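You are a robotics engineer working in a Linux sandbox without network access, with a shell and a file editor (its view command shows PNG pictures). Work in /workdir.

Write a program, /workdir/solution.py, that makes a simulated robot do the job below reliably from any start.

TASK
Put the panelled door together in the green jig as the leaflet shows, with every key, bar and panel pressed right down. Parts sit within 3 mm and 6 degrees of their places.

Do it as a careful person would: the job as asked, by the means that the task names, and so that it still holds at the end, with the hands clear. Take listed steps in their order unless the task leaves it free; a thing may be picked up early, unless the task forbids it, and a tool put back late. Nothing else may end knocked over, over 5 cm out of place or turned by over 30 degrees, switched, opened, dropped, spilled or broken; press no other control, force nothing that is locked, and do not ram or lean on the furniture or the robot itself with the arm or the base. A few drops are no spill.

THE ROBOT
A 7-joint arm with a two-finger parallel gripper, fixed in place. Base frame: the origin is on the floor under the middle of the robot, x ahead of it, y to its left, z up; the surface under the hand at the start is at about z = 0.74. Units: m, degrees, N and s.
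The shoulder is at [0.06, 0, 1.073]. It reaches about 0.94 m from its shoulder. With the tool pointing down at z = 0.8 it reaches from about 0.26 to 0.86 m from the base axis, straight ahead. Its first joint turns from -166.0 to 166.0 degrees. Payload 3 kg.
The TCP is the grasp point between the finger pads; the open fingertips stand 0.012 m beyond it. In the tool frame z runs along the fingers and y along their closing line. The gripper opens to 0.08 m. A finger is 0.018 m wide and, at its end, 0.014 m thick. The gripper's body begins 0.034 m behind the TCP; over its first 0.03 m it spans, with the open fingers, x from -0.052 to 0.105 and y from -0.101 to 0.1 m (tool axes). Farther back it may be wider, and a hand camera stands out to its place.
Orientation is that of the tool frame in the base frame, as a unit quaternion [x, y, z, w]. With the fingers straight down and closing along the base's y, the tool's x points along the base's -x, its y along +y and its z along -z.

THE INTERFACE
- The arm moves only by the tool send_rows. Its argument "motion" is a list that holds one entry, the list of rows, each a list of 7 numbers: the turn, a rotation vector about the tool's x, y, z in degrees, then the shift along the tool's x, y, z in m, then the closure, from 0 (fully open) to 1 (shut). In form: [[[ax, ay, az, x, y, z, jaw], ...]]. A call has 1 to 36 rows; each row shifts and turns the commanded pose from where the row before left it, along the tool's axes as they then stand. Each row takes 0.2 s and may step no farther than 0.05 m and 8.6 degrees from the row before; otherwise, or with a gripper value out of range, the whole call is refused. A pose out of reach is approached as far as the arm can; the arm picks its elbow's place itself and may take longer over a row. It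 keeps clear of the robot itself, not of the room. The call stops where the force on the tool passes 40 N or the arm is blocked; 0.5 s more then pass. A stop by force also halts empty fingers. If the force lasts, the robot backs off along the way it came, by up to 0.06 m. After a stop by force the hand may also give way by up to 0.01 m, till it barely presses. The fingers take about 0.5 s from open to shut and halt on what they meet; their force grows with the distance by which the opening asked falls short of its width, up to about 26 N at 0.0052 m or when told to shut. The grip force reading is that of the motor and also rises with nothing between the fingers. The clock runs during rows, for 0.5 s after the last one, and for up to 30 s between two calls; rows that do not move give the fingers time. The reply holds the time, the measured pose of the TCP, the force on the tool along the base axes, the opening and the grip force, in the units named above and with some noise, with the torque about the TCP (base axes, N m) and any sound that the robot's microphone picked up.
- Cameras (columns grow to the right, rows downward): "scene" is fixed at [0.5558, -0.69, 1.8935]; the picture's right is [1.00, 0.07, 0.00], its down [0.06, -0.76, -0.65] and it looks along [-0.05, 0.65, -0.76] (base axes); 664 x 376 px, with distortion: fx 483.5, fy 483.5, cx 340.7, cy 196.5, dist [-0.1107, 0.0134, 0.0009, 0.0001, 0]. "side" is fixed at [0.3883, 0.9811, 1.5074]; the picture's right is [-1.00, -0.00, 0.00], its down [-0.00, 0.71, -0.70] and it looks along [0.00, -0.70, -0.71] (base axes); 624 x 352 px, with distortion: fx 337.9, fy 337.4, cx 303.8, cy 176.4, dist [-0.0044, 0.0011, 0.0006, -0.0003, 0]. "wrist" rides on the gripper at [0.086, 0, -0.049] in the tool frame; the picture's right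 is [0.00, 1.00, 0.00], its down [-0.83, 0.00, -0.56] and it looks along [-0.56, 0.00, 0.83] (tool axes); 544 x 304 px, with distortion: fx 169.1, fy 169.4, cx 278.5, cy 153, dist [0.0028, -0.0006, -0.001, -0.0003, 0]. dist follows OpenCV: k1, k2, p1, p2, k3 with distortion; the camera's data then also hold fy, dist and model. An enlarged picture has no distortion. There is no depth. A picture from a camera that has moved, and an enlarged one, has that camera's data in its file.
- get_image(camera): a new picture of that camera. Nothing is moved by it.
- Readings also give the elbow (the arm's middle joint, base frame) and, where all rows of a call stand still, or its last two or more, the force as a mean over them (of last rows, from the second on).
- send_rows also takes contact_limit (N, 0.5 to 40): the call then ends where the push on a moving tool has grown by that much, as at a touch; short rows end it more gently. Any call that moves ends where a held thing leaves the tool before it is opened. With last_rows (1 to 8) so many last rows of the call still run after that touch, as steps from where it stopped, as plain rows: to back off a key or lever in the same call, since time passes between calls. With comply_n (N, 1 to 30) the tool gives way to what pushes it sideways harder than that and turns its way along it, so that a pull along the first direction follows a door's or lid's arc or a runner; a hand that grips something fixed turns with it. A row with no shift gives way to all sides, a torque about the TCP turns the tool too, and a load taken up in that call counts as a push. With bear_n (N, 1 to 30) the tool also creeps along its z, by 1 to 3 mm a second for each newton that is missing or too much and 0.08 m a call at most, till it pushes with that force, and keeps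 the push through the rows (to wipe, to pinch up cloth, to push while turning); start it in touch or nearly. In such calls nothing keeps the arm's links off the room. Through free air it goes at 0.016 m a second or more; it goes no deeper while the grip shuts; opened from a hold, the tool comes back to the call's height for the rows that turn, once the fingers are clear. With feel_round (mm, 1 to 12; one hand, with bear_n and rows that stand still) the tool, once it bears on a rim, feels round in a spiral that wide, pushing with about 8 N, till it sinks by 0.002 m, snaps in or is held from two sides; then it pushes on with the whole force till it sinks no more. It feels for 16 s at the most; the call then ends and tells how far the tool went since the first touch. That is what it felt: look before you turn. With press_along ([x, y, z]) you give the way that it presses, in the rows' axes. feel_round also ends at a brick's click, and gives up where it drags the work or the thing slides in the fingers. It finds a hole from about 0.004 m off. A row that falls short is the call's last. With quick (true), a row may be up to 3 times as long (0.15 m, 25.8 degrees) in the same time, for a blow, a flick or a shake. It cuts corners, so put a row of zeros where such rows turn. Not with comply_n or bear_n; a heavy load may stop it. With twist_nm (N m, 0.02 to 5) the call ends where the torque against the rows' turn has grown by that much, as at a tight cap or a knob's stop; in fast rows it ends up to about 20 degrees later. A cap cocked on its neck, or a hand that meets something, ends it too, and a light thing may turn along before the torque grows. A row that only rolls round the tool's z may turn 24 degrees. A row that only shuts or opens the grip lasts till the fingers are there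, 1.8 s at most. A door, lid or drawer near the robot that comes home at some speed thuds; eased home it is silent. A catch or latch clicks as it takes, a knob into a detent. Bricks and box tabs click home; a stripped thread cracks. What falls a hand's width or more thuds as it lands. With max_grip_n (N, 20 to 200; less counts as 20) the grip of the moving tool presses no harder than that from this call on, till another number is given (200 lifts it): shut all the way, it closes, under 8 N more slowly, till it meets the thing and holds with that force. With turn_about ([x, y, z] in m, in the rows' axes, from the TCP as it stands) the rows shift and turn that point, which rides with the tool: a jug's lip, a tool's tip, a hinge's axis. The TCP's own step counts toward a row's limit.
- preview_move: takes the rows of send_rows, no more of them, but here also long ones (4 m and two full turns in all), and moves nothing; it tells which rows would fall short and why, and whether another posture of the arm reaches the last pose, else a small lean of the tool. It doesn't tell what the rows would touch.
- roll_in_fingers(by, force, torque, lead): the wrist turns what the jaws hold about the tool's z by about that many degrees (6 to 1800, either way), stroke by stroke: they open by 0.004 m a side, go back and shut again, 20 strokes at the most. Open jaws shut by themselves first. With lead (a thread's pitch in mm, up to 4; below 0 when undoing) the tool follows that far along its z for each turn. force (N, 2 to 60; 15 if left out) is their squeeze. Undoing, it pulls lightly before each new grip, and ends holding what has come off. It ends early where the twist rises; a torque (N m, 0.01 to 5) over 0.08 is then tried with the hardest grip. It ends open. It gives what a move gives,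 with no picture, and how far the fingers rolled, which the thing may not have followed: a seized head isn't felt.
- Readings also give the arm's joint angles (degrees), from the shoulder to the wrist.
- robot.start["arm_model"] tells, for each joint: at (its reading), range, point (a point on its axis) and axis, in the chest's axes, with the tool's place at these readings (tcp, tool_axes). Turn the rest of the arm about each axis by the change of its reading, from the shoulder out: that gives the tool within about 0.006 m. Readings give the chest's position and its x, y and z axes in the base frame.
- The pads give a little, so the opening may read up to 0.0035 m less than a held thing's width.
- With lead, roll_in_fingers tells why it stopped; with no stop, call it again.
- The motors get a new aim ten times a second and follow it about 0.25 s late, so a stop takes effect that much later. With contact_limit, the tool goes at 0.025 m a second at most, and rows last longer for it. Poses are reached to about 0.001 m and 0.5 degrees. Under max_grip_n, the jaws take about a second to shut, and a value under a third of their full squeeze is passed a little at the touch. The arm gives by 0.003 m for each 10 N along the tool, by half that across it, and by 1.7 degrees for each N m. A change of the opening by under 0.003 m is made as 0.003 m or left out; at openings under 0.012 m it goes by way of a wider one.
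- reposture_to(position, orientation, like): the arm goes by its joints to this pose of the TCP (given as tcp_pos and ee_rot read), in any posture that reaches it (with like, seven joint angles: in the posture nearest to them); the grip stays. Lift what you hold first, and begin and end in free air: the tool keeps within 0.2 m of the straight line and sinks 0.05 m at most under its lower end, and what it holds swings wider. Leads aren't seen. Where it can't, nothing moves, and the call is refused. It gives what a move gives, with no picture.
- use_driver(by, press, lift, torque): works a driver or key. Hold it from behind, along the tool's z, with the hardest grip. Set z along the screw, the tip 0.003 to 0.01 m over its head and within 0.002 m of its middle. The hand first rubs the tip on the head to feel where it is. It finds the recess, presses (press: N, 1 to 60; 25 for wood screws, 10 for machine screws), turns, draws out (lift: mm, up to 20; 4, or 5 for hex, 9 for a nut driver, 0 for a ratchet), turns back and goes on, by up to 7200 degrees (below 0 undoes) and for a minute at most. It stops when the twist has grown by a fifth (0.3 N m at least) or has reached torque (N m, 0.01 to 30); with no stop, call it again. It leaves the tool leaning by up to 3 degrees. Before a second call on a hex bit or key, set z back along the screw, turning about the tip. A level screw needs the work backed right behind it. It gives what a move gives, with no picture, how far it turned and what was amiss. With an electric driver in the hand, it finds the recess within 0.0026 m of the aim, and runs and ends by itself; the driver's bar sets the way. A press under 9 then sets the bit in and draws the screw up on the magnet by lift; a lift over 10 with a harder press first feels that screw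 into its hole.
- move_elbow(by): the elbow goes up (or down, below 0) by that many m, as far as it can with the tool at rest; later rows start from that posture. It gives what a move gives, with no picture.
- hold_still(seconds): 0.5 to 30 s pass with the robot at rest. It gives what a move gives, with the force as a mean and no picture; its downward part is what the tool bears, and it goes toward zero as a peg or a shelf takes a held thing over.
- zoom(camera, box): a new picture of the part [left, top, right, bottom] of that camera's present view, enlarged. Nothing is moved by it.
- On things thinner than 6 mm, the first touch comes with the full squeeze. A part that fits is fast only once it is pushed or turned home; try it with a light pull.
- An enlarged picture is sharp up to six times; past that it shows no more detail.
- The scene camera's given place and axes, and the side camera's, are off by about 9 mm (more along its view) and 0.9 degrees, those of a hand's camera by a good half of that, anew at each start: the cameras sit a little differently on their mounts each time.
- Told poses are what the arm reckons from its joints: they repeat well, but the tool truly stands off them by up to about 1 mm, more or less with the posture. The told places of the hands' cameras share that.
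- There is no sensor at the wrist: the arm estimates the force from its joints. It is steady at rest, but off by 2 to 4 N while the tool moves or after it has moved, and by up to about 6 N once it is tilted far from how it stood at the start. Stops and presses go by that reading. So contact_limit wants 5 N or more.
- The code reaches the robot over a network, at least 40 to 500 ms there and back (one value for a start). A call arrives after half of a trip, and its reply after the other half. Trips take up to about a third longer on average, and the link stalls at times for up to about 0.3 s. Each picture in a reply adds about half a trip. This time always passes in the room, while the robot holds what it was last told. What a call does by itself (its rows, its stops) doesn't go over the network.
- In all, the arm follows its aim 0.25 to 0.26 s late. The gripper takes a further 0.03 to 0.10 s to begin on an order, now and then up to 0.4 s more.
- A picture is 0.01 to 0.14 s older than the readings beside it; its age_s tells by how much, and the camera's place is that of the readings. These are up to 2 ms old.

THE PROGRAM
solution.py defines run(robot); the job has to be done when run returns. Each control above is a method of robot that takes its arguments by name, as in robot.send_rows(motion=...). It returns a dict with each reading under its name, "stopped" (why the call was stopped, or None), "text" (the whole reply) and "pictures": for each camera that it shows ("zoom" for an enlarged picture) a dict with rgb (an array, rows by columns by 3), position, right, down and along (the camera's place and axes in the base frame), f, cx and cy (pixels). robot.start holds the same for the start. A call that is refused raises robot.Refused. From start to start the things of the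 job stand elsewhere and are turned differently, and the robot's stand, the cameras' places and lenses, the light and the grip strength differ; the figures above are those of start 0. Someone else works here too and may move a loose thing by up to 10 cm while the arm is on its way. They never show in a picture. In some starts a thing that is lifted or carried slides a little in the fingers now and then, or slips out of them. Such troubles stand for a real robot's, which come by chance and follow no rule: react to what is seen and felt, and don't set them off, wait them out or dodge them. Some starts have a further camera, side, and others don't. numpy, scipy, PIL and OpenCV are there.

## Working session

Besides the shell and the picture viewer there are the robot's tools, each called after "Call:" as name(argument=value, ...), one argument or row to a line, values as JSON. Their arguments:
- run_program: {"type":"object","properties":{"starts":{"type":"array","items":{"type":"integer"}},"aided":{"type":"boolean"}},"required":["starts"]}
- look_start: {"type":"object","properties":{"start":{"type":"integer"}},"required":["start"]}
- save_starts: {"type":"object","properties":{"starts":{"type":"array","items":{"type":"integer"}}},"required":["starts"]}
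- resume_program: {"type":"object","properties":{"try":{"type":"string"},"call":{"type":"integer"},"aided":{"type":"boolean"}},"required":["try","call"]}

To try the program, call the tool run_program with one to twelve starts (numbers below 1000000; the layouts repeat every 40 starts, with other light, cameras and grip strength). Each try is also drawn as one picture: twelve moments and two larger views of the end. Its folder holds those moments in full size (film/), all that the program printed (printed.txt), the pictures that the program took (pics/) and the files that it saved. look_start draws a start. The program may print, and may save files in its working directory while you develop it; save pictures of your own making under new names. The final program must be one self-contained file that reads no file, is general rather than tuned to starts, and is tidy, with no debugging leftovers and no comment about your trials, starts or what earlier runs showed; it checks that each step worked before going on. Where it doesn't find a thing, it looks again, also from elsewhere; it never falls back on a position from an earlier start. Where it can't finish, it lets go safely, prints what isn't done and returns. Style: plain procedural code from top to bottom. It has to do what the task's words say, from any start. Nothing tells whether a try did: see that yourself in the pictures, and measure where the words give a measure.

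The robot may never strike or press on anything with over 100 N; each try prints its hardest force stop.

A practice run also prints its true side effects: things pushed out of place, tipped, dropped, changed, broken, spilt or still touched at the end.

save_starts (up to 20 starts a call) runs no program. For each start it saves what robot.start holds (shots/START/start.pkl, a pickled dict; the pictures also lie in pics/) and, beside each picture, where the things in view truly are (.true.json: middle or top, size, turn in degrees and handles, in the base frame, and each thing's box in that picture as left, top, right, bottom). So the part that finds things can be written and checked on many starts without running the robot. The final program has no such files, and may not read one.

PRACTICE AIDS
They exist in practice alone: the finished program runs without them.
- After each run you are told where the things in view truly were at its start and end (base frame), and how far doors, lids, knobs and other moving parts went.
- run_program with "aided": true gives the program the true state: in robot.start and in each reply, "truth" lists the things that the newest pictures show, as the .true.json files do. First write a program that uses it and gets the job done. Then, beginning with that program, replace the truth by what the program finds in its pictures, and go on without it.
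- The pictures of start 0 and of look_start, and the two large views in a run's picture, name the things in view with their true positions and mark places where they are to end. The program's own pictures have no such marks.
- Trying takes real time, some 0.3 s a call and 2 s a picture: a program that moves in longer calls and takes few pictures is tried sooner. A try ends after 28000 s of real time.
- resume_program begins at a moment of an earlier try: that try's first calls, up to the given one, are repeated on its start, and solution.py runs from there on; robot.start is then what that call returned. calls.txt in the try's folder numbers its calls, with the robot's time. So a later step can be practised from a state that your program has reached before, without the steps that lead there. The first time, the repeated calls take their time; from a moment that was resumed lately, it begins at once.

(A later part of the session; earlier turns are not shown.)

```bash
cd /workdir && sed -n 480,900p solution.py
```

```text
    shown = np.flatnonzero(in_picture(view, pixels, 3))
    shown = shown[~hidden(points[shown], view['eye'][:3, 3], [(model, T)] + others + view['fingers'])]
    along = project(view, points[shown] + model['ways'][shown] @ T[:3, :3].T) - pixels[shown]
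    return shown, pixels[shown], along[:, ::-1] * (-1, 1)


def outline(view, model, T, others, apart):
    """Numbers and weights of the edge points that lie clear of the next edge by some pixels."""
    shown, pixels, normals = edges_of(view, model, T, others)
    if len(shown) < 3:
        return shown, np.zeros(len(shown))
    length = np.linalg.norm(normals, axis=1) * model['spacing']
    weights = np.minimum(length / 3, 1)
    if apart:
        near = [(m, S) for m, S in others + view['fingers'] if gap_between(model, T, m, S) < 30]
        for m, S in near:
            weights *= ~inside(m, apply(inv(S) @ T, model['points'][shown]), 1.2)
        crowd = np.vstack([pixels] + [edges_of(view, m, S, [(model, T)])[1] for m, S in near])
        offsets = crowd[cKDTree(crowd).query(pixels, min(16, len(crowd)))[1]] - pixels[:, None]
        across = np.abs((offsets * unit(normals)[:, None]).sum(-1))
        along = np.abs((offsets * unit(normals)[:, None, ::-1] * (1, -1)).sum(-1))
        weights *= np.where(((across > 0.4) & (across < apart) & (along < 1 + 0.6 * length[:, None])).any(1), 0.1, 1)
    return shown, weights


def gap_between(model, T, other, S):
    local = apply(inv(S) @ T, model['points'][::5])
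    return np.linalg.norm(np.maximum(0, np.maximum(other['low'] - local, local - other['high'])), axis=1).min()


def edge_offsets(view, points, ways, reach):
    """For each point: how far across its edge the picture has one, how clear that is, and the pixels per mm."""
    pixels = project(view, points)
    along = unit(project(view, points + 0.1 * ways) - pixels)
    normals = along[:, ::-1] * (-1, 1)
    steps = np.arange(-reach - 2, reach + 3)
    line = pixels[:, None] + steps[:, None] * normals[:, None]
    profile = sum(sample(view['image'], line + side * along[:, None], cv2.INTER_CUBIC) for side in (-1.5, 0, 1.5)) / 3
    slope = np.linalg.norm(profile[:, 2:] - profile[:, :-2], axis=-1) / 2
    clear = np.clip((slope[:, 1:-1] - 2) / (4 + 0.05 * profile[:, 2:-2].mean(-1)), 0, 2)
    clear *= (slope[:, 1:-1] >= slope[:, 2:]) & (slope[:, 1:-1] > slope[:, :-2]) & in_picture(view, line[:, 2:-2], 1)
    rows, best = np.arange(len(points)), (clear * np.exp(-2 * (steps[2:-2] / reach) ** 2)).argmax(1)
    a, b, c = (slope[rows, best + k] for k in range(3))
    offset = steps[best + 2] + np.clip(0.5 * (a - c) / np.minimum(a - 2 * b + c, -1e-6), -1, 1)
    q = apply(inv(view['eye']), points)
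    gain = np.c_[normals, -(normals * q[:, :2]).sum(1) / q[:, 2]] * view['f'] / q[:, 2:]
    return offset, np.minimum(clear[rows, best], 1), gain @ view['eye'][:3, :3].T


def edge_equations(view, model, T, seen, reach):
    """Edge points, with their pixels per mm, their offsets from the picture's edges and their weights."""
    shown, weights = seen
    points = apply(T, model['points'][shown])
    offset, clear, gain = edge_offsets(view, points, model['ways'][shown] @ T[:3, :3].T, max(reach, 3))
    return points, gain, offset, 0.3 * weights * clear / (1 + (offset / (0.3 * reach)) ** 2) ** 2


def agreement(views, name, T, others=()):
    """The share of a body's edges that the views bear out; its long edges and those at either end count alike."""
    model, agreed, total = world['models'][name], np.zeros(3), np.zeros(3)
    for view in views:
        shown, weights = outline(view, model, T, list(others), 2.0)
        if len(shown):
            points, ways = model['points'][shown], model['ways'][shown]
            offset, clear, _ = edge_offsets(view, apply(T, points), ways @ T[:3, :3].T, 3)
            group = np.where(np.abs(ways[:, 0]) > 0.9, 2, points[:, 0] > 0)
            agreed += np.bincount(group, weights * clear * np.exp(-0.5 * (offset / 0.8) ** 2), 3)
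            total += np.bincount(group, weights, 3)
    return np.cbrt(np.prod((agreed + 2 * agreed.sum() / (total.sum() + 2)) / (total + 2)))


def jacobian_in(frame, points, gain):
    """How the offsets change with a twist given in a frame."""
    local = gain @ frame[:3, :3]
    return np.c_[local, np.radians(np.cross(apply(inv(frame), points), local))]


def correction(views, parts, frame, sigma, others=(), start=np.eye(4), reaches=(6, 4, 3, 2)):
    """The small motion, held back by sigma (a twist in the frame), that lays parts on the edges in the views."""
    stiffness, C = np.array(sigma, float) ** -2, start
    for reach in reaches:
        moved = [(model, C @ T) for model, T in bodies_of(parts)]
        seen = [(view, k, outline(view, *moved[k], moved[:k] + moved[k + 1:] + list(others), 2.5 * (reach <= 3)))
                for view in views for k in range(len(parts))]
        for _ in range(3):
            H, b = np.diag(stiffness), -stiffness * untwist(inv(frame) @ C @ frame)
            for view, k, edges in seen:
                if len(edges[0]):
                    points, gain, offset, weight = edge_equations(view, moved[k][0], C @ parts[k][1], edges, reach)
                    J = jacobian_in(frame, points, gain)
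                    H, b = H + J.T @ (J * weight[:, None]), b + J.T @ (weight * offset)
            C = frame @ twist(np.linalg.solve(H, b)) @ inv(frame) @ C
    return C


def fit(views, name, T, sigma, others=(), frame=None, prior=None, reaches=(6, 4, 3, 2)):
    """A body's pose refined from T, held near the prior, and how well the views agree with it."""
    prior = T if prior is None else prior
    frame = pose(centre_of(name, prior) - prior[:3, 3]) @ prior if frame is None else frame
    T = correction(views, [(name, prior)], frame, sigma, others, T @ inv(prior), reaches) @ prior
    return T, agreement(views, name, T, others)


def edge_maps(view, blur):
    """How clearly an edge of each of twelve directions runs through each pixel."""
    if ('maps', blur) not in view:
        image = cv2.GaussianBlur(view['image'], (0, 0), 0.8)
        gx, gy = (cv2.Sobel(image, -1, k, 1 - k, scale=1 / 8) for k in (1, 0))
        xx, xy, yy = (cv2.GaussianBlur((a * b).sum(-1), (0, 0), 1) for a, b in ((gx, gx), (gx, gy), (gy, gy)))
        level = xx + yy + (4 + 0.06 * image.mean(-1)) ** 2
        maps = [((xx - yy) * np.cos(a) + 2 * xy * np.sin(a)) / level for a in np.radians(np.arange(0, 360, 30))]
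        maps = [cv2.GaussianBlur((np.maximum(m, 0) ** 2).astype(np.float32), (0, 0), blur) for m in maps]
        view['maps', blur] = np.pad(maps, ((0, 0), (1, 1), (1, 1)))
    return view['maps', blur]


def best_motion(views, parts, frame, spread, others=(), step=2.5):
    """The motion within a spread (a twist in the frame), in steps of some pixels, after which the parts' edges match best."""
    bodies, seen = bodies_of(parts), []
    for view in views:
        rows = []
        for k, (model, T) in enumerate(bodies):
            shown, weights = outline(view, model, T, bodies[:k] + bodies[k + 1:] + list(others), 0)
            rows.append(np.c_[apply(T, model['points'][shown]), apply(T, (model['points'] + model['ways'])[shown]), weights])
        rows = np.vstack(rows)
        seen += [(view, *np.split(rows[::1 + len(rows) // 250], (3, 6), 1))] * (len(rows) > 5)
    if not seen:
        return np.eye(4)
    (view, points, _, _), ranges = seen[0], []
    for axis, reach in zip(np.eye(6), spread):
        moved = project(view, apply(frame @ twist(axis) @ inv(frame), points)) - project(view, points)
        ranges.append(np.linspace(-reach, reach, 1 + 2 * int(np.ceil(reach * np.linalg.norm(moved, axis=1).mean() / step))))
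    if np.prod([len(r) for r in ranges]) > 30000:
        C = best_motion(views, parts, frame, spread, others, 1.4 * step)
        narrower = [0.9 * np.ptp(r[:2]) for r in ranges]
        return best_motion(views, [(name, C @ T) for name, T in parts], frame, narrower, others, step) @ C
    twists = np.stack(np.meshgrid(*ranges), -1).reshape(-1, 6)
    motions = np.tile(np.eye(4), (len(twists), 1, 1))
    motions[:, :3, :3], motions[:, :3, 3] = Rotation.from_rotvec(twists[:, 3:], degrees=True).as_matrix(), twists[:, :3]
    motions = frame @ motions @ inv(frame)
    score = np.zeros(len(motions))
    for view, points, tips, weights in seen:
        maps = edge_maps(view, round(0.4 * step, 1))
        ends = np.c_[np.vstack([points, tips]), np.ones(2 * len(points))]
        for first in range(0, len(motions), 3000):
            q = (inv(view['eye']) @ motions[first:first + 3000])[:, :3].astype(np.float32) @ ends.T.astype(np.float32)
            (u, u2), (v, v2) = (np.split(q[:, k] / np.maximum(q[:, 2], 1) * view['f'], 2, 1) for k in (0, 1))
            way = np.round(np.arctan2(u2 - u, v - v2) * 12 / np.pi).astype(int) % 12
            column = np.clip(u + view['centre'][0] + 1.5, 0, maps.shape[2] - 1).astype(int)
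            row = np.clip(v + view['centre'][1] + 1.5, 0, maps.shape[1] - 1).astype(int)
            score[first:first + 3000] += maps[way, row, column] @ weights[:, 0]
    return motions[score.argmax()]


def search(views, name, T, spread, others=(), frame=None, step=2.5):
    """The pose within a spread (a twist in the frame) at which a body's edges match best."""
    frame = pose(centre_of(name, T) - T[:3, 3]) @ T if frame is None else frame
    return best_motion(views, [(name, T)], frame, spread, others, step) @ T


# ---------------------------------------------------------------- moving about

def swept_points(tool, opening=None, load=None):
    """Points on the hand, its fingers and what it holds."""
    bodies = [(world['models']['hand'], tool)] + fingers_at(tool, arm['opening'] if opening is None else opening)
    if load:
        bodies.append((world['models'][load[0]], tool @ load[1]))
    return np.vstack([apply(T, np.vstack([model['points'][::3]] + model['corners'])) for model, T in bodies])


def in_free_space(points, margin):
    """Whether points stay off the leaflet by a margin, and over the table, which has walls beside and behind it."""
    x, y, z = apply(inv(world['leaflet']), points).T
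    along, back, _ = apply(inv(world['table']), points).T
    at_leaflet = (np.abs(x) < 220 + margin) & (y < 300 + margin) & (z < margin)
    return not (at_leaflet | (np.abs(along) > TABLE_REACH[0]) | (back > TABLE_REACH[1])).any()


def raised(T, extra=0.0):
    """The pose lifted till the hand and its load are over everything on the table."""
    lowest = swept_points(T, load=arm['load'])[:, 2].min()
    return pose((0, 0, max(0.0, world['clear'] + extra - lowest))) @ T


def free_way(postures):
    """Whether the arm can go by its joints from each posture to the next, clear of the parts and the room."""
    for a, b in zip(postures, postures[1:]):
        for share in np.linspace(0, 1, 3 + int(np.abs(b - a).max() / 5))[1:]:
            points = swept_points(forward(a + share * (b - a))[0], load=arm['load'])
            if points[:, 2].min() < world['clear'] - 6 or not in_free_space(points, 6):
                return False
    return True


def ways_to(end):
    """The stops (pose and posture) of some ways to a pose: direct, in an arch, and round the leaflet."""
    last, front = (end, posture(end)), end.copy()
    yield [last]
    arch = (arm['joints'] + last[1]) / 2 - (0, 10, 0, 0, 0, 0, 0)
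    yield [(forward(arch)[0], arch), last]
    front[:2, 3] = apply(world['jig'], (0, -50, 0))[:2]
    if posture(front) is not None:
        yield [(front, posture(front)), last]


def travel(T):
    """Takes the tool up, across and down to a pose; tells whether it got there."""
    for extra in (0, 12, 30, 70):
        start, end = raised(arm['aim'], extra), raised(T, extra)
        if posture(end) is None:
            continue
        if start[2, 3] > arm['aim'][2, 3] + 1 and not move(start, 12) and arm['stopped']:
            return False
        for stops in ways_to(end):
            if free_way([arm['joints']] + [joints for _, joints in stops]):
                return all(swing(*stop) for stop in stops) and (end[2, 3] < T[2, 3] + 0.5 or move(T, 10))
    return False


def viewpoint(target, away, heading, slant):
    """The tool pose at which the camera has the target in the clear part of its picture, slant off the vertical."""
    tool = hand((0, 0, 0), heading)
    sight = apply(arm['mount'], unit(np.array([0, -0.2, 1])) * away) - arm['mount'][:3, 3]
    tool = hand((0, 0, 0), heading, np.degrees(np.arctan2(-sight[0], sight[2])) - slant)
    return pose(target - apply(tool, arm['mount'][:3, 3] + sight)) @ tool


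def view_of(target, points, stands, most=4.0):
    """A view from the first of the stands (distance, heading, slant) that the arm can take, or None."""
    for stand in stands:
        T = viewpoint(np.array(target), *stand)
        if easy_reach(T) and np.allclose(raised(T), T) and travel(T):
            return take('wrist', points, most)
    return None


# ---------------------------------------------------------------- the jig and the hand camera

def best_matches(plan, pattern, yaws):
    """For each point of a plan view, how well a pattern matches at the best of the yaws, and that yaw."""
    best, at = np.full(plan.shape, -9, np.float32), np.zeros(plan.shape)
    for yaw in yaws:
        spin = cv2.getRotationMatrix2D((len(pattern) // 2,) * 2, -float(yaw), 1)
        score = cv2.filter2D(plan, -1, cv2.warpAffine(pattern, spin, pattern.shape), borderType=cv2.BORDER_REPLICATE)
        at[score > best] = yaw
        best = np.maximum(best, score)
    return best, at


def green_plate(view, middle, half):
    """The likeliest pose of the jig in a view, from its colour, and how well it matches."""
    ground = grid(pose((*middle, JIG_HEIGHT)), half, 5)
    pixels = project(view, ground)
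    r, g, b = np.log(sample(cv2.blur(view['image'], (3, 3)), pixels) + 8).transpose(2, 0, 1)
    green = np.clip(np.minimum(g - r + 0.45 * (g - b) - 0.03, g - b - 0.08) / 0.1, 0, 1) * in_picture(view, pixels)
    local, model = grid(np.eye(4), 230, 5), world['models']['jig']
    bare = inside(model, local - (0, 0, 1)) & ~inside(model, local + (0, 0, 1))
    pattern = (2 * bare - 1.0 * inside(model, local - (0, 0, 1), 20)) / bare.sum()
    score, yaws = best_matches(green, pattern.astype(np.float32), range(0, 180, 2))
    J = pose(ground.reshape(-1, 3)[score.argmax()], yaws.flat[score.argmax()])
    return J @ pose(yaw=180 * (J[:2, 1] @ J[:2, 3] < 0)), score.max()


def sighting(view, T):
    """The jig as one view has it: the tool's pose, the jig's pose in the camera, and the weight of that."""
    model = world['models']['jig']
    points, gain, _, weight = edge_equations(view, model, T, outline(view, model, T, [], 2.5), 2)
    A = jacobian_in(T, points, gain)
    spread = np.linalg.inv(A.T @ (A * weight[:, None])) + np.diag([0.2] * 3 + [0.03] * 3) ** 2
    return view['tool'], inv(view['eye']) @ T, np.linalg.cholesky(np.linalg.inv(spread)).T


def mount_misfit(x, J, sightings):
    J, mount = J @ twist(x[6:]), arm['told mount'] @ twist(x[:6])
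    errors = [weight @ untwist(inv(tool @ mount @ seen) @ J) for tool, seen, weight in sightings]
    return np.hstack(errors + [x[:3] / 8, x[3:6], J[:2, 2] / 0.001])


def calibrate(views, J):
    """Finds the hand camera's true mount and the jig's pose from several views of the jig; None if they disagree."""
    turns = np.vstack([np.c_[np.eye(3), v['reading'][:3, :3]] for v in views] + [0.3 * np.eye(3, 6)])
    shifts = np.hstack([(v['told'] - v['reading'])[:3, 3] for v in views] + [np.zeros(3)])
    arm['offset'], place = np.split(np.linalg.lstsq(turns, shifts, rcond=None)[0], 2)
    arm['told mount'] = arm['mount'] = pose(place)
    arm['mount'][:3, :3] = Rotation.from_matrix([(inv(v['reading']) @ v['told'])[:3, :3] for v in views]).mean().as_matrix()
    for doubt in (24, 8, 3, 0):
        sightings = []
        for view in views:
            mount_view(view)
            T = search([view], 'jig', J, doubt * np.array([1, 1, 0.7, 0, 0, 0.12]), step=1.5 + doubt / 10)
            T, agreed = fit([view], 'jig', T, (3, 3, 3, 0.3, 0.3, 1), reaches=(6, 4, 3, 2) if doubt > 3 else (3, 2))
            if agreed > 0.5:
                sightings.append(sighting(view, T))
        if len(sightings) < 3:
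            return None
        best = least_squares(mount_misfit, np.zeros(12), args=(J, sightings), loss='soft_l1', f_scale=2)
        J, arm['mount'] = J @ twist(best.x[6:]), arm['told mount'] @ twist(best.x[:6])
    for view in views:
        mount_view(view)
    return J if len(sightings) > 3 and np.mean(best.fun ** 2) < 4 else None


def box_of(name, T, margin=0.0):
    """The corners of a box round a body."""
    model = world['models'][name]
    return apply(T, list(itertools.product(*zip(model['low'] - margin, model['high'] + margin))))


def set_jig(J):
    """Takes a pose for the jig, and keeps the room behind it free till the leaflet is found."""
    world.update(jig=J, table=J, leaflet=J @ pose((0, 155, TABLE_HEIGHT - JIG_HEIGHT)) @ turn((60, 0, 0)))


def find_jig():
    """Finds the jig and the leaflet, and calibrates the hand camera on the jig; tells whether that worked."""
    cameras = [camera for camera in ('scene', 'side') if camera in arm['robot'].start['pictures']]
    for attempt in range(4):
        J, match = green_plate(take(cameras[attempt % len(cameras)]), (400, 0), 800)
        if match < 0.45:
            aside = hand((350, 300 * (-1) ** attempt, 1100), 0)
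            swing(aside, posture(aside))
            continue
        set_jig(J)
        heading = yaw_of(J) + 90
        wide = view_of(J[:3, 3], None, itertools.product((390, 430, 350), (heading, bearing_of(J[:3, 3])), (8, 0, 18)))
        J, match = green_plate(wide, J[:2, 3], 300) if wide else (J, 0)
        if match < 0.45:
            continue
        set_jig(J)
        stands = ((-110, 0, (6, 16)), (110, 0, (6, 16)), (0, 0, (3, 13)), (0, 0, (32, 24, 16)), (0, 90, (24, 14, 4)),
                  (0, -70, (24, 14, 4)), (0, 170, (9, 18, 0)))
        views = [view_of(apply(J, (along, 0, 0)), box_of('jig', J, 15),
                         itertools.product((270, 300, 330), [heading + turned + 7 * attempt], slants))
                 for along, turned, slants in stands]
        views = [view for view in views if view]
        J = calibrate(views, J) if len(views) > 3 else None
        if J is not None:
            set_jig(J)
            mount_view(wide)
            foot = J @ pose((0, 200, TABLE_HEIGHT - JIG_HEIGHT))
            T = foot @ turn((60, 0, 0))
            for spread in ((170, 70, 0, 0, 0, 14), (25, 6, 0, 0, 0, 2)):
                T = search([wide], 'leaflet', T, spread, frame=foot, step=3)
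            T, agreed = fit([wide] + views, 'leaflet', T, (9, 9, 1, 1, 0.2, 3), frame=foot, reaches=(8, 6, 4, 3))
            if agreed > 0.2:
                world['leaflet'] = T
            return True
    return False


# ---------------------------------------------------------------- finding the loose parts

def placed_parts():
    return [('jig', world['jig'])] + [(name, world['jig'] @ seat) for name, seat in world['placed'].values()]


def fixed_parts():
    return placed_parts() + [('leaflet', world['leaflet'])]


def lacking(name):
    return KIT[name]['count'] - sum(n == name for n, _ in placed_parts())


def tint(view, name):
    """A picture in which the part's wood is brighter than table and mats."""
    return np.log(cv2.GaussianBlur(view['image'], (0, 0), 0.8) + 8) @ np.float32(KIT[name]['tint'])


def table_area(view, ground):
    """Which points of a plan view lie within the blue table top."""
    pixels = project(view, ground)
    r, _, b = np.log(sample(cv2.blur(view['image'], (5, 5)), pixels) + 8).transpose(2, 0, 1)
    seen = in_picture(view, pixels, 2)
    cool = cv2.erode(np.uint8(seen & (r - b < min(np.percentile((r - b)[seen], 10) + 0.15, 0.15))), np.ones((3, 3)))
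    area = np.zeros(seen.shape, np.uint8)
    if cool.any():
        cv2.fillConvexPoly(area, cv2.convexHull(cv2.findNonZero(cool)), 1)
    return seen & (cv2.dilate(area, np.ones((5, 5))) > 0)


def plan_view(view, name, ground):
    """A plan in which a part's wood is bright, unless it belongs to the jig, to a part in it or to the leaflet."""
    plan, eye = sample(tint(view, name), project(view, ground)), view['eye'][:3, 3]
    jig, *door, leaflet = fixed_parts()
    layers = [(-14, [leaflet]), (-1, [jig]), (1, [jig])]
    layers += [(1, [(n, T) for n, T in door if KIT[n]['tint'] == wood]) for wood in (MAPLE, OAK, WALNUT, REDDISH)]
    shows = np.zeros(plan.shape, int)
    for number, (height, parts) in enumerate(layers, 1):
        behind = eye + (ground - eye) * (world['jig'][2, 3] + height - eye[2]) / (ground[0, 0, 2] - eye[2])
        shows.flat[hidden(behind.reshape(-1, 3), eye, bodies_of(parts))] = number
    for number in np.unique(shows):
        plan[shows == number] -= np.median(plan[shows == number])
    return plan * (shows != 1)


def candidates(view, name, middle, loose):
    """Level poses at which a view's colours suggest a part, on the table or on the door, best first, with their contrast."""
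    model, step, eye = world['models'][name], 2.0, view['eye'][:3, 3]
    height = KIT[name]['face']
    ground = grid(pose((*middle[:2], MAT_HEIGHT + height)), 320, step)
    local = grid(np.eye(4), step * (model['high'][0] // step + 12), step, height - 0.1)
    body = inside(model, local)
    ring = cv2.dilate(np.uint8(body), np.ones((9, 9))) - cv2.dilate(np.uint8(body), np.ones((3, 3)))
    yaws = range(0, KIT[name]['symmetry'], int(np.clip(300 / model['high'][0], 2, 15)))
    score, yaws = best_matches(plan_view(view, name, ground), np.float32(body / body.sum() - ring / ring.sum()), yaws)
    peaks = (score == cv2.dilate(score, np.ones((7, 7)))) & (score > 0.2) & table_area(view, ground)
    spots, score, yaws = ground[peaks], score[peaks], yaws[peaks]
    free = ~hidden(spots, eye, bodies_of(loose + [('leaflet', world['leaflet'])]) + view['fingers'])
    for k in sorted(np.flatnonzero(free), key=lambda k: -score[k]):
        T = pose(spots[k] - (0, 0, height), yaws[k])
        rise = settled(name, T)[2, 3] - MAT_HEIGHT
        yield settled(name, pose((eye - spots[k]) * rise / (eye - spots[k])[2]) @ T), score[k]


def overlaps(name, T, parts):
    core = apply(T, world['models'][name]['core'])
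    return any(inside(m, apply(inv(S), core)).mean() > 0.15 for m, S in bodies_of(parts)
               if np.linalg.norm(S[:3, 3] - T[:3, 3]) < m['high'][0] + world['models'][name]['high'][0] + 50)
```

```bash
cd /workdir && sed -n 900,1290p solution.py
```

```text
def mistaken(views, name, T, agreed, others):
    """Whether the views are much better explained by the other wood, or by a shorter part laid against either end."""
    if 'panel' in name:
        colour = np.median([sample(view['image'], project(view, grid(T, 12, 4, 20))) for view in views], (0, 1, 2))
        return (np.log(colour + 8) @ (-1, 2, -1) > 0.08) != (name == 'oak panel')
    shorter = {'stile': 'rail', 'middle bar': 'cross bar'}.get(name)
    if shorter is None:
        return False
    length, _, height = world['models'][name]['high'] - world['models'][shorter]['high']
    return any(fit(views, shorter, T @ pose((x, 0, height)), (2, 1, 1, 1, 1, 1), others)[1] > agreed + 0.22
               for x in (length, -length))


def glimpsed(view, name, T, others):
    """A part's pose near a rough one, as a wide view has it, and how well the view agrees; a key is too small to tell."""
    spread, fits = (10 + 0.16 * world['models'][name]['high'][0], 7, 0, 0, 0, 3), []
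    turns = [(0, 0, 0)] + [(0, 0, 180)] * (KIT[name]['symmetry'] == 360) + [(a, 0, 0) for a in KIT[name].get('rolls', ())[1:]]
    for degrees in turns if name != 'key' else ():
        if not degrees[0] or fits[0][1] < 0.7:
            S = settled(name, about_centre(name, T, degrees))
            S = search([view], name, S, spread, frame=pose(centre_of(name, T) - T[:3, 3]) @ T, step=1.3)
            fits.append(fit([view], name, S, (3, 3, 3, 3, 2, 3), bodies_of(others), reaches=(3, 2)))
    return max(fits, key=lambda f: f[1], default=(T, 1.0))


def parts_in(view, names, middle):
    """The loose parts of these kinds that a wide view shows."""
    found = []
    for name in names:
        missing = lacking(name)
        known, taken, likely = fixed_parts() + found, [(n, T) for n, T in world['absent'] if n == name], []
        spots = ((T, contrast) for T, contrast in candidates(view, name, middle, found) if not overlaps(name, T, known + taken))
        for T, contrast in itertools.islice(spots, missing + 7) if missing else ():
            T, agreed = glimpsed(view, name, T, known)
            # On the door a panel's colour hardly stands out, so there its edges have to tell.
            if np.greater((agreed, contrast), KIT[name]['glimpse']).all() or 'panel' in name and agreed > 0.6:
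                taken.append((name, T))
                likely.append((agreed, contrast, T))
                if len(likely) > missing + 2:
                    break
        for agreed, _, T in sorted(likely, key=lambda spot: -spot[0] ** 2 * spot[1]):
            if missing and not (overlaps(name, T, fixed_parts() + found) or mistaken([view], name, T, agreed, bodies_of(known))):
                found.append((name, T))
                missing -= 1
    return found


def survey(name, near=None):
    """Looks over the table, from one place after another, till a part of this kind shows; first round a point, if given."""
    left = name in ('stile', 'rail', 'key')
    side, kinds = (-1, list(KIT)[:3]) if left else (1, list(KIT)[3:])
    if name == 'key':
        # A panel's corner could pass for a key, so the panels are found first.
        kinds[2:2] = ['oak panel', 'walnut panel']
    spots = [(360 * side, -10), (450 * side, 70), (280 * side, -110), (0, 0), (-360 * side, -10)]
    # After a search in vain, the next one looks from other places.
    aside = apply(pose(yaw=137 * world['misses']), (70, 0, 0)) * (world['misses'] > 0)
    for middle in [near] * (near is not None) + [apply(world['jig'], aside + (x, y, 0)) for x, y in spots]:
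        heading = bearing_of(middle)
        view = view_of(middle, grid(pose(middle, yaw_of(world['jig'])), 210, 420).reshape(-1, 3),
                       itertools.product((430, 390), (heading, heading + 180), (5, 15, 25, 35)))
        if view:
            found = parts_in(view, kinds, middle)
            found.sort(key=lambda part: np.linalg.norm(part[1][:2, 3] - (0 if near is None else near[:2])))
            world['loose'] = found + [(n, T) for n, T in world['loose'] if n not in kinds]
            count = sum(n == name for n, _ in found)
            if count:
                # A part that has gone astray may lie on the door, so till the next search the hand keeps higher.
                astray = near is not None and middle is not near and count < lacking(name)
                world.update(misses=0, clear=STACK_HEIGHT if astray else CLEAR_HEIGHT)
                return
    world.update(absent=[], misses=world['misses'] + 1)


def ground_under(points):
    """The height of the door or the jig, or else of the mats, under each point."""
    heights = np.full(len(points), float(MAT_HEIGHT))
    for model, T in bodies_of(placed_parts()):
        planes = model['planes']
        lo, hi = clip_lines(np.einsum('nc,kmc->nkm', apply(inv(T), points), planes[..., :3]) + planes[..., 3], planes[..., 2])
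        heights = np.maximum(heights, np.where(hi > lo, points[:, 2:] + hi, 0).max(1))
    return heights


def settled(name, T):
    """Where a part that is let go in this pose comes to rest, flat or leaning, unless it topples."""
    points, centre = apply(T, world['models'][name]['points']), centre_of(name, T)
    sink, x, y = linprog((-1, 0, 0), np.c_[np.ones(len(points)), (centre - points)[:, :2]], points[:, 2] - ground_under(points),
                         bounds=[(None, None), (-0.3, 0.3), (-0.3, 0.3)]).x
    return pose(centre - (0, 0, sink)) @ turn(np.degrees((y, -x, 0))) @ pose(-centre) @ T


def about_centre(name, T, degrees):
    """A pose turned about the part's centre, by a rotation vector in its own frame."""
    centre = centre_of(name, np.eye(4))
    return T @ pose(centre) @ turn(degrees) @ pose(-centre)


def notch_found(views, T):
    """A cross bar's pose, rolled by quarter turns till its notch lies where the views show a gap in its faces."""
    normals = np.repeat([(0, 0, 1), (0, 1, 0), (0, 0, -1), (0, -1, 0)], 4, 0)
    ring = normals * (0, 5.8, 6.5) + np.cross(normals, (1, 0, 0)) * np.tile((-4, -2, 2, 4), 4)[:, None]
    frame, gaps = T @ pose((0, 0, 6.5)), np.zeros(len(ring))
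    lines = apply(frame, ring[:, None] + np.outer(range(-24, 25), (1, 0, 0)))
    for view in views:
        colours = np.log(sample(cv2.blur(view['image'], (2, 2)), project(view, lines)) + 30)
        uneven = np.sort(np.linalg.norm(colours - gaussian_filter1d(colours, 3, axis=1), axis=2)[:, 12:-12])[:, -3]
        facing = normals @ unit(apply(inv(frame), view['eye'][:3, 3]))
        gaps += np.maximum(facing - 0.25, 0) * np.clip(uneven / 0.06 - 1, -1, 1)
    roll = min((0, 90, 180, 270), key=lambda roll: gaps @ np.sign(apply(turn((-roll, 0, 0)), ring)[:, 2]))
    return about_centre('cross bar', T, (roll, 0, 0))


def best_pose(views, name, guess, others):
    """The pose near a guess that explains the views best, however the part lies, and how well it does."""
    size = world['models'][name]['high'][0]
    spread = np.array([14, 14, 16, 0, 0, np.clip(400 / size, 4, 15)])
    leaning = (*spread[:3] / 2, 30, np.clip(1200 / size, 10, 30), spread[5])

    def laid(T, degrees, aside=0.0, yaw=0.0):
        level = pose(centre_of(name, T), yaw_of(T) + yaw) @ pose((0, aside, 0) - centre_of(name, np.eye(4)))
        return about_centre(name, level, degrees)

    def refined(T, spread, step):
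        frame = pose(centre_of(name, T), yaw_of(T))
        T = search(views, name, T, spread, others, frame, step)
        T = search(views, name, T, np.minimum(spread, (2, 2, 2, 5, 60 / size, 60 / size)), others, frame, step / 2)
        T, agreed = fit(views, name, T, (3, 3, 3, 5, 5, 5), others)
        for _ in range(2 * (name == 'cross bar')):
            T, agreed = fit(views, name, notch_found(views, T), (3, 3, 3, 5, 5, 5), others)
        return T, agreed * (corners_of(name, T)[:, 2].min() > TABLE_HEIGHT - 3.5 and not overlaps(name, T, placed_parts()))

    def rounds():
        rolls = [(roll, 0, 0) for roll in KIT[name].get('rolls', ())]
        yield [refined(guess, spread, 6)]
        yield [refined(laid(guess, roll), spread, 6) for roll in rolls]
        for lie in ((0, 0, 0), (90, 0, 0), (0, 90, 0)) * (name == 'key'):
            yield [refined(laid(guess, lie, yaw=yaw), spread, 6) for yaw in range(0, 180, 30)]
        for T in [guess] * (name != 'key') + [T for T, _ in fits[:4]]:
            yield [refined(T, leaning, 6)]
        # A bar's shadow can draw a wide search off, so narrow ones follow on either side.
        T, agreed = fits[0]
        for aside in (0, 7, -7, 14, -14) if agreed > 0.3 else ():
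            yield [refined(laid(T, roll, aside), (6, 4, 8, 0, 0, 2), 3) for roll in rolls]

    fits = []
    for found in rounds():
        fits = sorted(fits + found, key=lambda f: -f[1])
        if fits[0][1] > 0.66:
            break
    return fits[0]


def close_views(name, T, turns):
    """Views of a part from near by, from headings that are turned so far off the arm's own."""
    centre = centre_of(name, T)
    away = 130 + 0.7 * world['models'][name]['high'][0]
    views = []
    for turned in turns:
        headings = bearing_of(centre) + turned * np.array([1, 4, 2.5, 0])
        views.append(view_of(centre, box_of(name, T, 24), itertools.product((away, away + 40), headings, (25, 12, 35, 45, 55))))
    return [view for view in views if view]


def examine(name, guess, others):
    """The exact pose of a part that lies near the guess, and the views that show it; None if it isn't there."""
    top, looks = None if upright(guess) else guess[:3, 2], [(guess, 0.0, [])]
    for turns in ((-35, 35), (50, -20)):
        views = close_views(name, guess, turns)
        T, agreed = best_pose(views, name, guess, bodies_of(others)) if views else (guess, 0.0)
        looks.append((T, agreed, views))
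        if agreed < 0.3 or agreed > KIT[name]['sure'] + 0.12 and np.linalg.norm(centre_of(name, T) - centre_of(name, guess)) < 8:
            break
        guess = T
    T, agreed, views = max(looks, key=lambda look: look[1])
    if name == 'key' and world['spots'] and not upright(T):
        # A key's two ends look alike; one that has toppled off the mat lies with its top outward.
        top = unit(centre_of(name, T) - np.mean(world['spots'], 0)) if top is None else top
        T = T if T[:3, 2] @ (top + (0, 0, 2)) > 0 else about_centre(name, T, (180, 0, 0))
    return (T, views) if agreed > KIT[name]['sure'] and not mistaken(views, name, T, agreed, bodies_of(others)) else None


def locate(name):
    """Finds a loose part of a kind and takes it off the list; gives its exact pose and close views of it, or None."""
    near, fresh = None, False
    for _ in range(4):
        if not any(n == name for n, _ in world['loose']):
            survey(name, near)
            fresh = True
        part = next((p for p in world['loose'] if p[0] == name), None)
        if part is None:
            return None
        world['loose'] = [p for p in world['loose'] if p is not part]
        found = examine(*part, placed_parts() + world['loose'])
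        if found:
            return found
        if fresh:
            world['absent'].append(part)
        else:
            near, world['loose'] = np.r_[part[1][:2, 3], MAT_HEIGHT], []
    return None


# ---------------------------------------------------------------- choosing grips

def lowered(T, by):
    return pose((0, 0, -by)) @ T


def corners_of(name, T):
    return apply(T, np.vstack(world['models'][name]['corners']))


def levelled(name, T, axis=2):
    """A part's pose turned, about its centre, the least way that lays it flat on a face, or a face square to another axis."""
    k = np.abs(T[axis, :3]).argmax()
    hinge = np.cross(np.eye(3)[k] * np.sign(T[axis, k]), T[axis, :3])
    return about_centre(name, T, unit(hinge) * np.degrees(np.arcsin(np.linalg.norm(hinge))))


def upright(T):
    return lean_of(T) < 40


def approach(tool):
    """The steepest way up on which the open fingers slide along what is between them."""
    return unit(np.array([0, 0, 1]) - tool[:3, 1] * tool[2, 1])


def across(T):
    """The two headings of the hand at which the fingers close along a part's length, the handier one first."""
    return sorted(yaw_of(T) + np.array([90, -90]), key=lambda h: -np.cos(np.radians(h - bearing_of(T[:3, 3]) - 30)))


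def room_round(tool, opening, parts):
    """How near the hand and its fingers come to any of the parts."""
    hand_bodies = [(world['models']['hand'], tool)] + fingers_at(tool, opening)
    points = [apply(T, np.vstack([model['points'], model['core']])) for model, T in bodies_of(parts)]
    points = np.vstack(points + [np.zeros((1, 3))])
    points = points[np.linalg.norm(points - tool[:3, 3], axis=1) < 200]
    return min(distance(model, apply(inv(T), points)).min(initial=99) for model, T in hand_bodies)


def can_stand(tool, opening, parts, margin=6):
    """Whether the arm reaches a pose, with the hand clear of the room and the parts."""
    return (corners_of('hand', tool)[:, 2].min() > MAT_HEIGHT + 2 and in_free_space(swept_points(tool, opening), margin)
            and all(np.abs(untwist(inv(T) @ tool)).max() > 12 for T in world['unreached'])
            and posture(tool) is not None and room_round(tool, opening, parts) > 0.3)


def plan_fitting(name, T, seat, others):
    """A grip (the tool in the part's frame) that serves both where the part lies and in its seat.

    Gives the grip, the width between the fingers, the play beside them and the seat, or None."""
    kit = KIT[name]
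    for play, margin in ((10, 6), (10, 0.5), (5, 0.5)) if upright(T) else ():
        plans = []
        for (x, y, heading), flip in itertools.product(kit['grips'], (0, 180)):
            grip = hand((x, y, kit['tips'] + 12), heading + flip)
            if can_stand(T @ grip, kit['width'] + play + world['wary'], others, margin):
                for yaw in range(0, 360, kit['symmetry']):
                    put = world['jig'] @ seat @ pose((0, 0, max(kit['short'], 0)), yaw) @ grip
                    if can_stand(put, kit['width'] + 10, placed_parts(), margin):
                        rolls = posture(T @ grip)[6] + 30, posture(put)[6] + 30
                        cost = np.abs(rolls).max() + 0.3 * np.ptp(rolls) + 9 * abs(x) + x
                        plans.append((cost, grip, kit['width'], play, seat @ pose(yaw=yaw)))
        if plans:
            return min(plans, key=lambda plan: plan[0])[1:]
    return None


def lifting_grips(name, T, tilts):
    """Grips, with their widths, by which a part can be lifted however it lies; tilted ones lean away from the camera."""
    model, kit = world['models'][name], KIT[name]
    for tilt, along, k, sign in itertools.product(tilts, dict.fromkeys(x for x, _, _ in kit['grips']), range(3), (1, -1)):
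        if abs(T[2, k]) < 0.6:
            frame = pose(centre_of(name, T) + along * T[:3, 0])
            frame[:3, 1] = sign * T[:3, k]
            frame[:3, 2] = approach(frame)
            frame[:3, 0] = np.cross(frame[:3, 1], frame[:3, 2])
            points = apply(inv(frame) @ T, model['points'])
            x, y, z = points[np.abs(points[:, 0]) < 18].T
            tips = max(z.min() + 2.5, z.max() - model['high'][2] + kit['tips'])
            lift = 12 * np.cos(np.radians(tilt)) + 9.5 * np.sin(np.radians(abs(tilt)))
            shift = min(0.7 * x.max(), 9) * (tilt > 30)
            left, right = y[z > tips].min(), y[z > tips].max()
            if right - left < 65:
                yield inv(T) @ frame @ hand((shift, (left + right) / 2, tips + lift), 0, tilt), right - left


def resting_places(name, T, others):
    """Poses of the same lean as T on spots where other parts lay before, and that are free now."""
    spots = sorted(world['spots'], key=lambda spot: abs(np.linalg.norm(spot[:2] - arm['model']['shoulder']) - 540)
                   + 0.2 * np.linalg.norm(spot - T[:3, 3]))
    reach = world['models'][name]['high'][0] + 30
    for spot in spots:
        if all(distance(model, apply(inv(S), spot + (0, 0, 8))) > reach for model, S in bodies_of(others)):
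            for yaw in (0, 45, -45, 90, -90, 135, -135, 180):
                S = pose(yaw=yaw) @ T
                yield pose(spot - (*centre_of(name, S)[:2], corners_of(name, S)[:, 2].min())) @ S


def plan_tipping(name, T, others):
    """A move that stands a fallen key up by a turn of the hand; gives what plan_shifting does."""
    for grip, width in lifting_grips(name, T, (46, 45, 44)) if name == 'key' and not upright(T) else ():
        if ((T[2, 2] < -0.7 or grip[2, 2] < -0.4) and can_stand(T @ grip, width + 8 + world['wary'], others)
                and easy_reach(raised(T @ grip))):
            for angle in (84, 78, 72):
                for S in resting_places(name, levelled(name, T) @ grip @ turn((0, -angle, 0)) @ inv(grip), others):
                    if can_stand(S @ grip, width + 14, others):
                        return grip, width, 8, S
    return None


def plan_rolling(name, T, others):
    """The poses of the hand, 40 mm open, as a fingertip on the upper edge of an overturned bar rolls it over; or None."""
    if 'bar' not in name or upright(T) or corners_of(name, T)[:, 2].min() > MAT_HEIGHT + 3 or abs(T[2, 0]) > 0.04:
        return None
    for turned, heading in itertools.product((0, 180), repeat=2):
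        frame = pose(centre_of(name, T), yaw_of(T) + turned)
        corners = apply(inv(frame), corners_of(name, T)) * (0, 1, 1)
        pivot, edge = (corners[np.argmax(corners @ (0, 1, weight))] for weight in (-8, 8))
        arc = [pivot + apply(turn((-angle, 0, 0)), edge - pivot - (0, 3.6, 2.2)) for angle in range(0, 71, 10)]
        path = [frame @ hand(tip + (0, -20, 12), heading) for tip in [edge - (0, 3.6, 0), *arc, arc[-1] + (0, 8, 0)]]
        if T[:3, 2] @ frame[:3, 1] < 0.3 and all(can_stand(tool, 40, others) for tool in path[::3]):
            return path
    return None


def handy(name, T, seat, others):
    """Whether a part that lies so can be fitted, or else set upright."""
    return bool(plan_fitting(name, T, seat, others) or plan_tipping(name, T, others) or plan_rolling(name, T, others))


def plan_shifting(name, T, seat, others):
    """A move that lays a part where it is handier.

    Gives the grip, the width between the fingers, the play beside them and the part's next pose, or None."""
    flat = levelled(name, T)
    places = (S for S in itertools.islice(resting_places(name, flat, others), 64) if handy(name, S, seat, others))
    places = list(itertools.islice(places, 16))
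    # A part that can't be gripped square is gripped askew, and turns between the fingers.
    skews = (10, -10, 20, -20, 30, -30, 40, -40) if KIT[name]['tint'] != MAPLE else ()
    skews = [(about_centre(name, T, skew * T[2, :3]), 22) for skew in skews]
    for turned, play in [(T, 8), (T, 4), (flat, 16), (flat, 10)] + skews:
        grips = lifting_grips(name, turned, (0, 15, -15, 25, 35, 41, 46))
        for grip, width in sorted(grips, key=lambda g: not easy_reach(turned @ g[0])):
            for S in places if can_stand(turned @ grip, width + play + world['wary'], others) else ():
                if can_stand(S @ grip, width + 14, others):
                    return inv(T) @ turned @ grip, width, play, S
    return None


def plan_sliding(name, T, seat, others):
    """A short way along the table that takes a hemmed-in part to where it can be gripped, or None."""
    points = apply(T, world['models'][name]['points'])

    def gap(way):
        return min(distance(model, apply(inv(S), points + way)).min() for model, S in bodies_of(others))

    for length in (14, 28, 45, 70, 100):
        ways = [apply(pose(yaw=yaw_of(T) + angle), (length, 0, 0)) for angle in range(0, 360, 30)]
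        for way in sorted(ways, key=gap, reverse=True):
            if (min(gap(share * way) for share in np.linspace(0.1, 1, 6)) > min(gap(0) - 0.5, 3)
                    and handy(name, pose(way - 6 * unit(way)) @ T, seat, others)):
                return way
    return None


# ---------------------------------------------------------------- picking up and putting down

def steer(goal, heights, within=0.25):
    """Stops at one height after another over a goal, making up for how the tool stands off, till it is right over it."""
    bias = np.zeros(4)
    for count, height in enumerate(heights):
        spot = lowered(goal, -height)
        if not move(pose(spot[:3, 3] + bias[:3], bias[3]) @ pose(-spot[:3, 3]) @ spot, 5, 2):
            return False
        error = np.r_[(arm['tool'] - spot)[:2, 3], 0, yaw_of(arm['tool'] @ inv(spot))]
        if count and np.abs(error).max() < within:
            break
        bias -= 0.7 * error
    return True


def feel_down(by, limit, step, up=(0, 0, 1)):
    """Lowers the tool till it has gone so far or meets with so much force; tells whether it met it."""
    T = pose(-by * np.array(up)) @ arm['aim']
    send(rows_between(arm['aim'], T, step), contact_limit=limit)
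    arm['aim'] = arm['tool'] if arm['stopped'] else T
```

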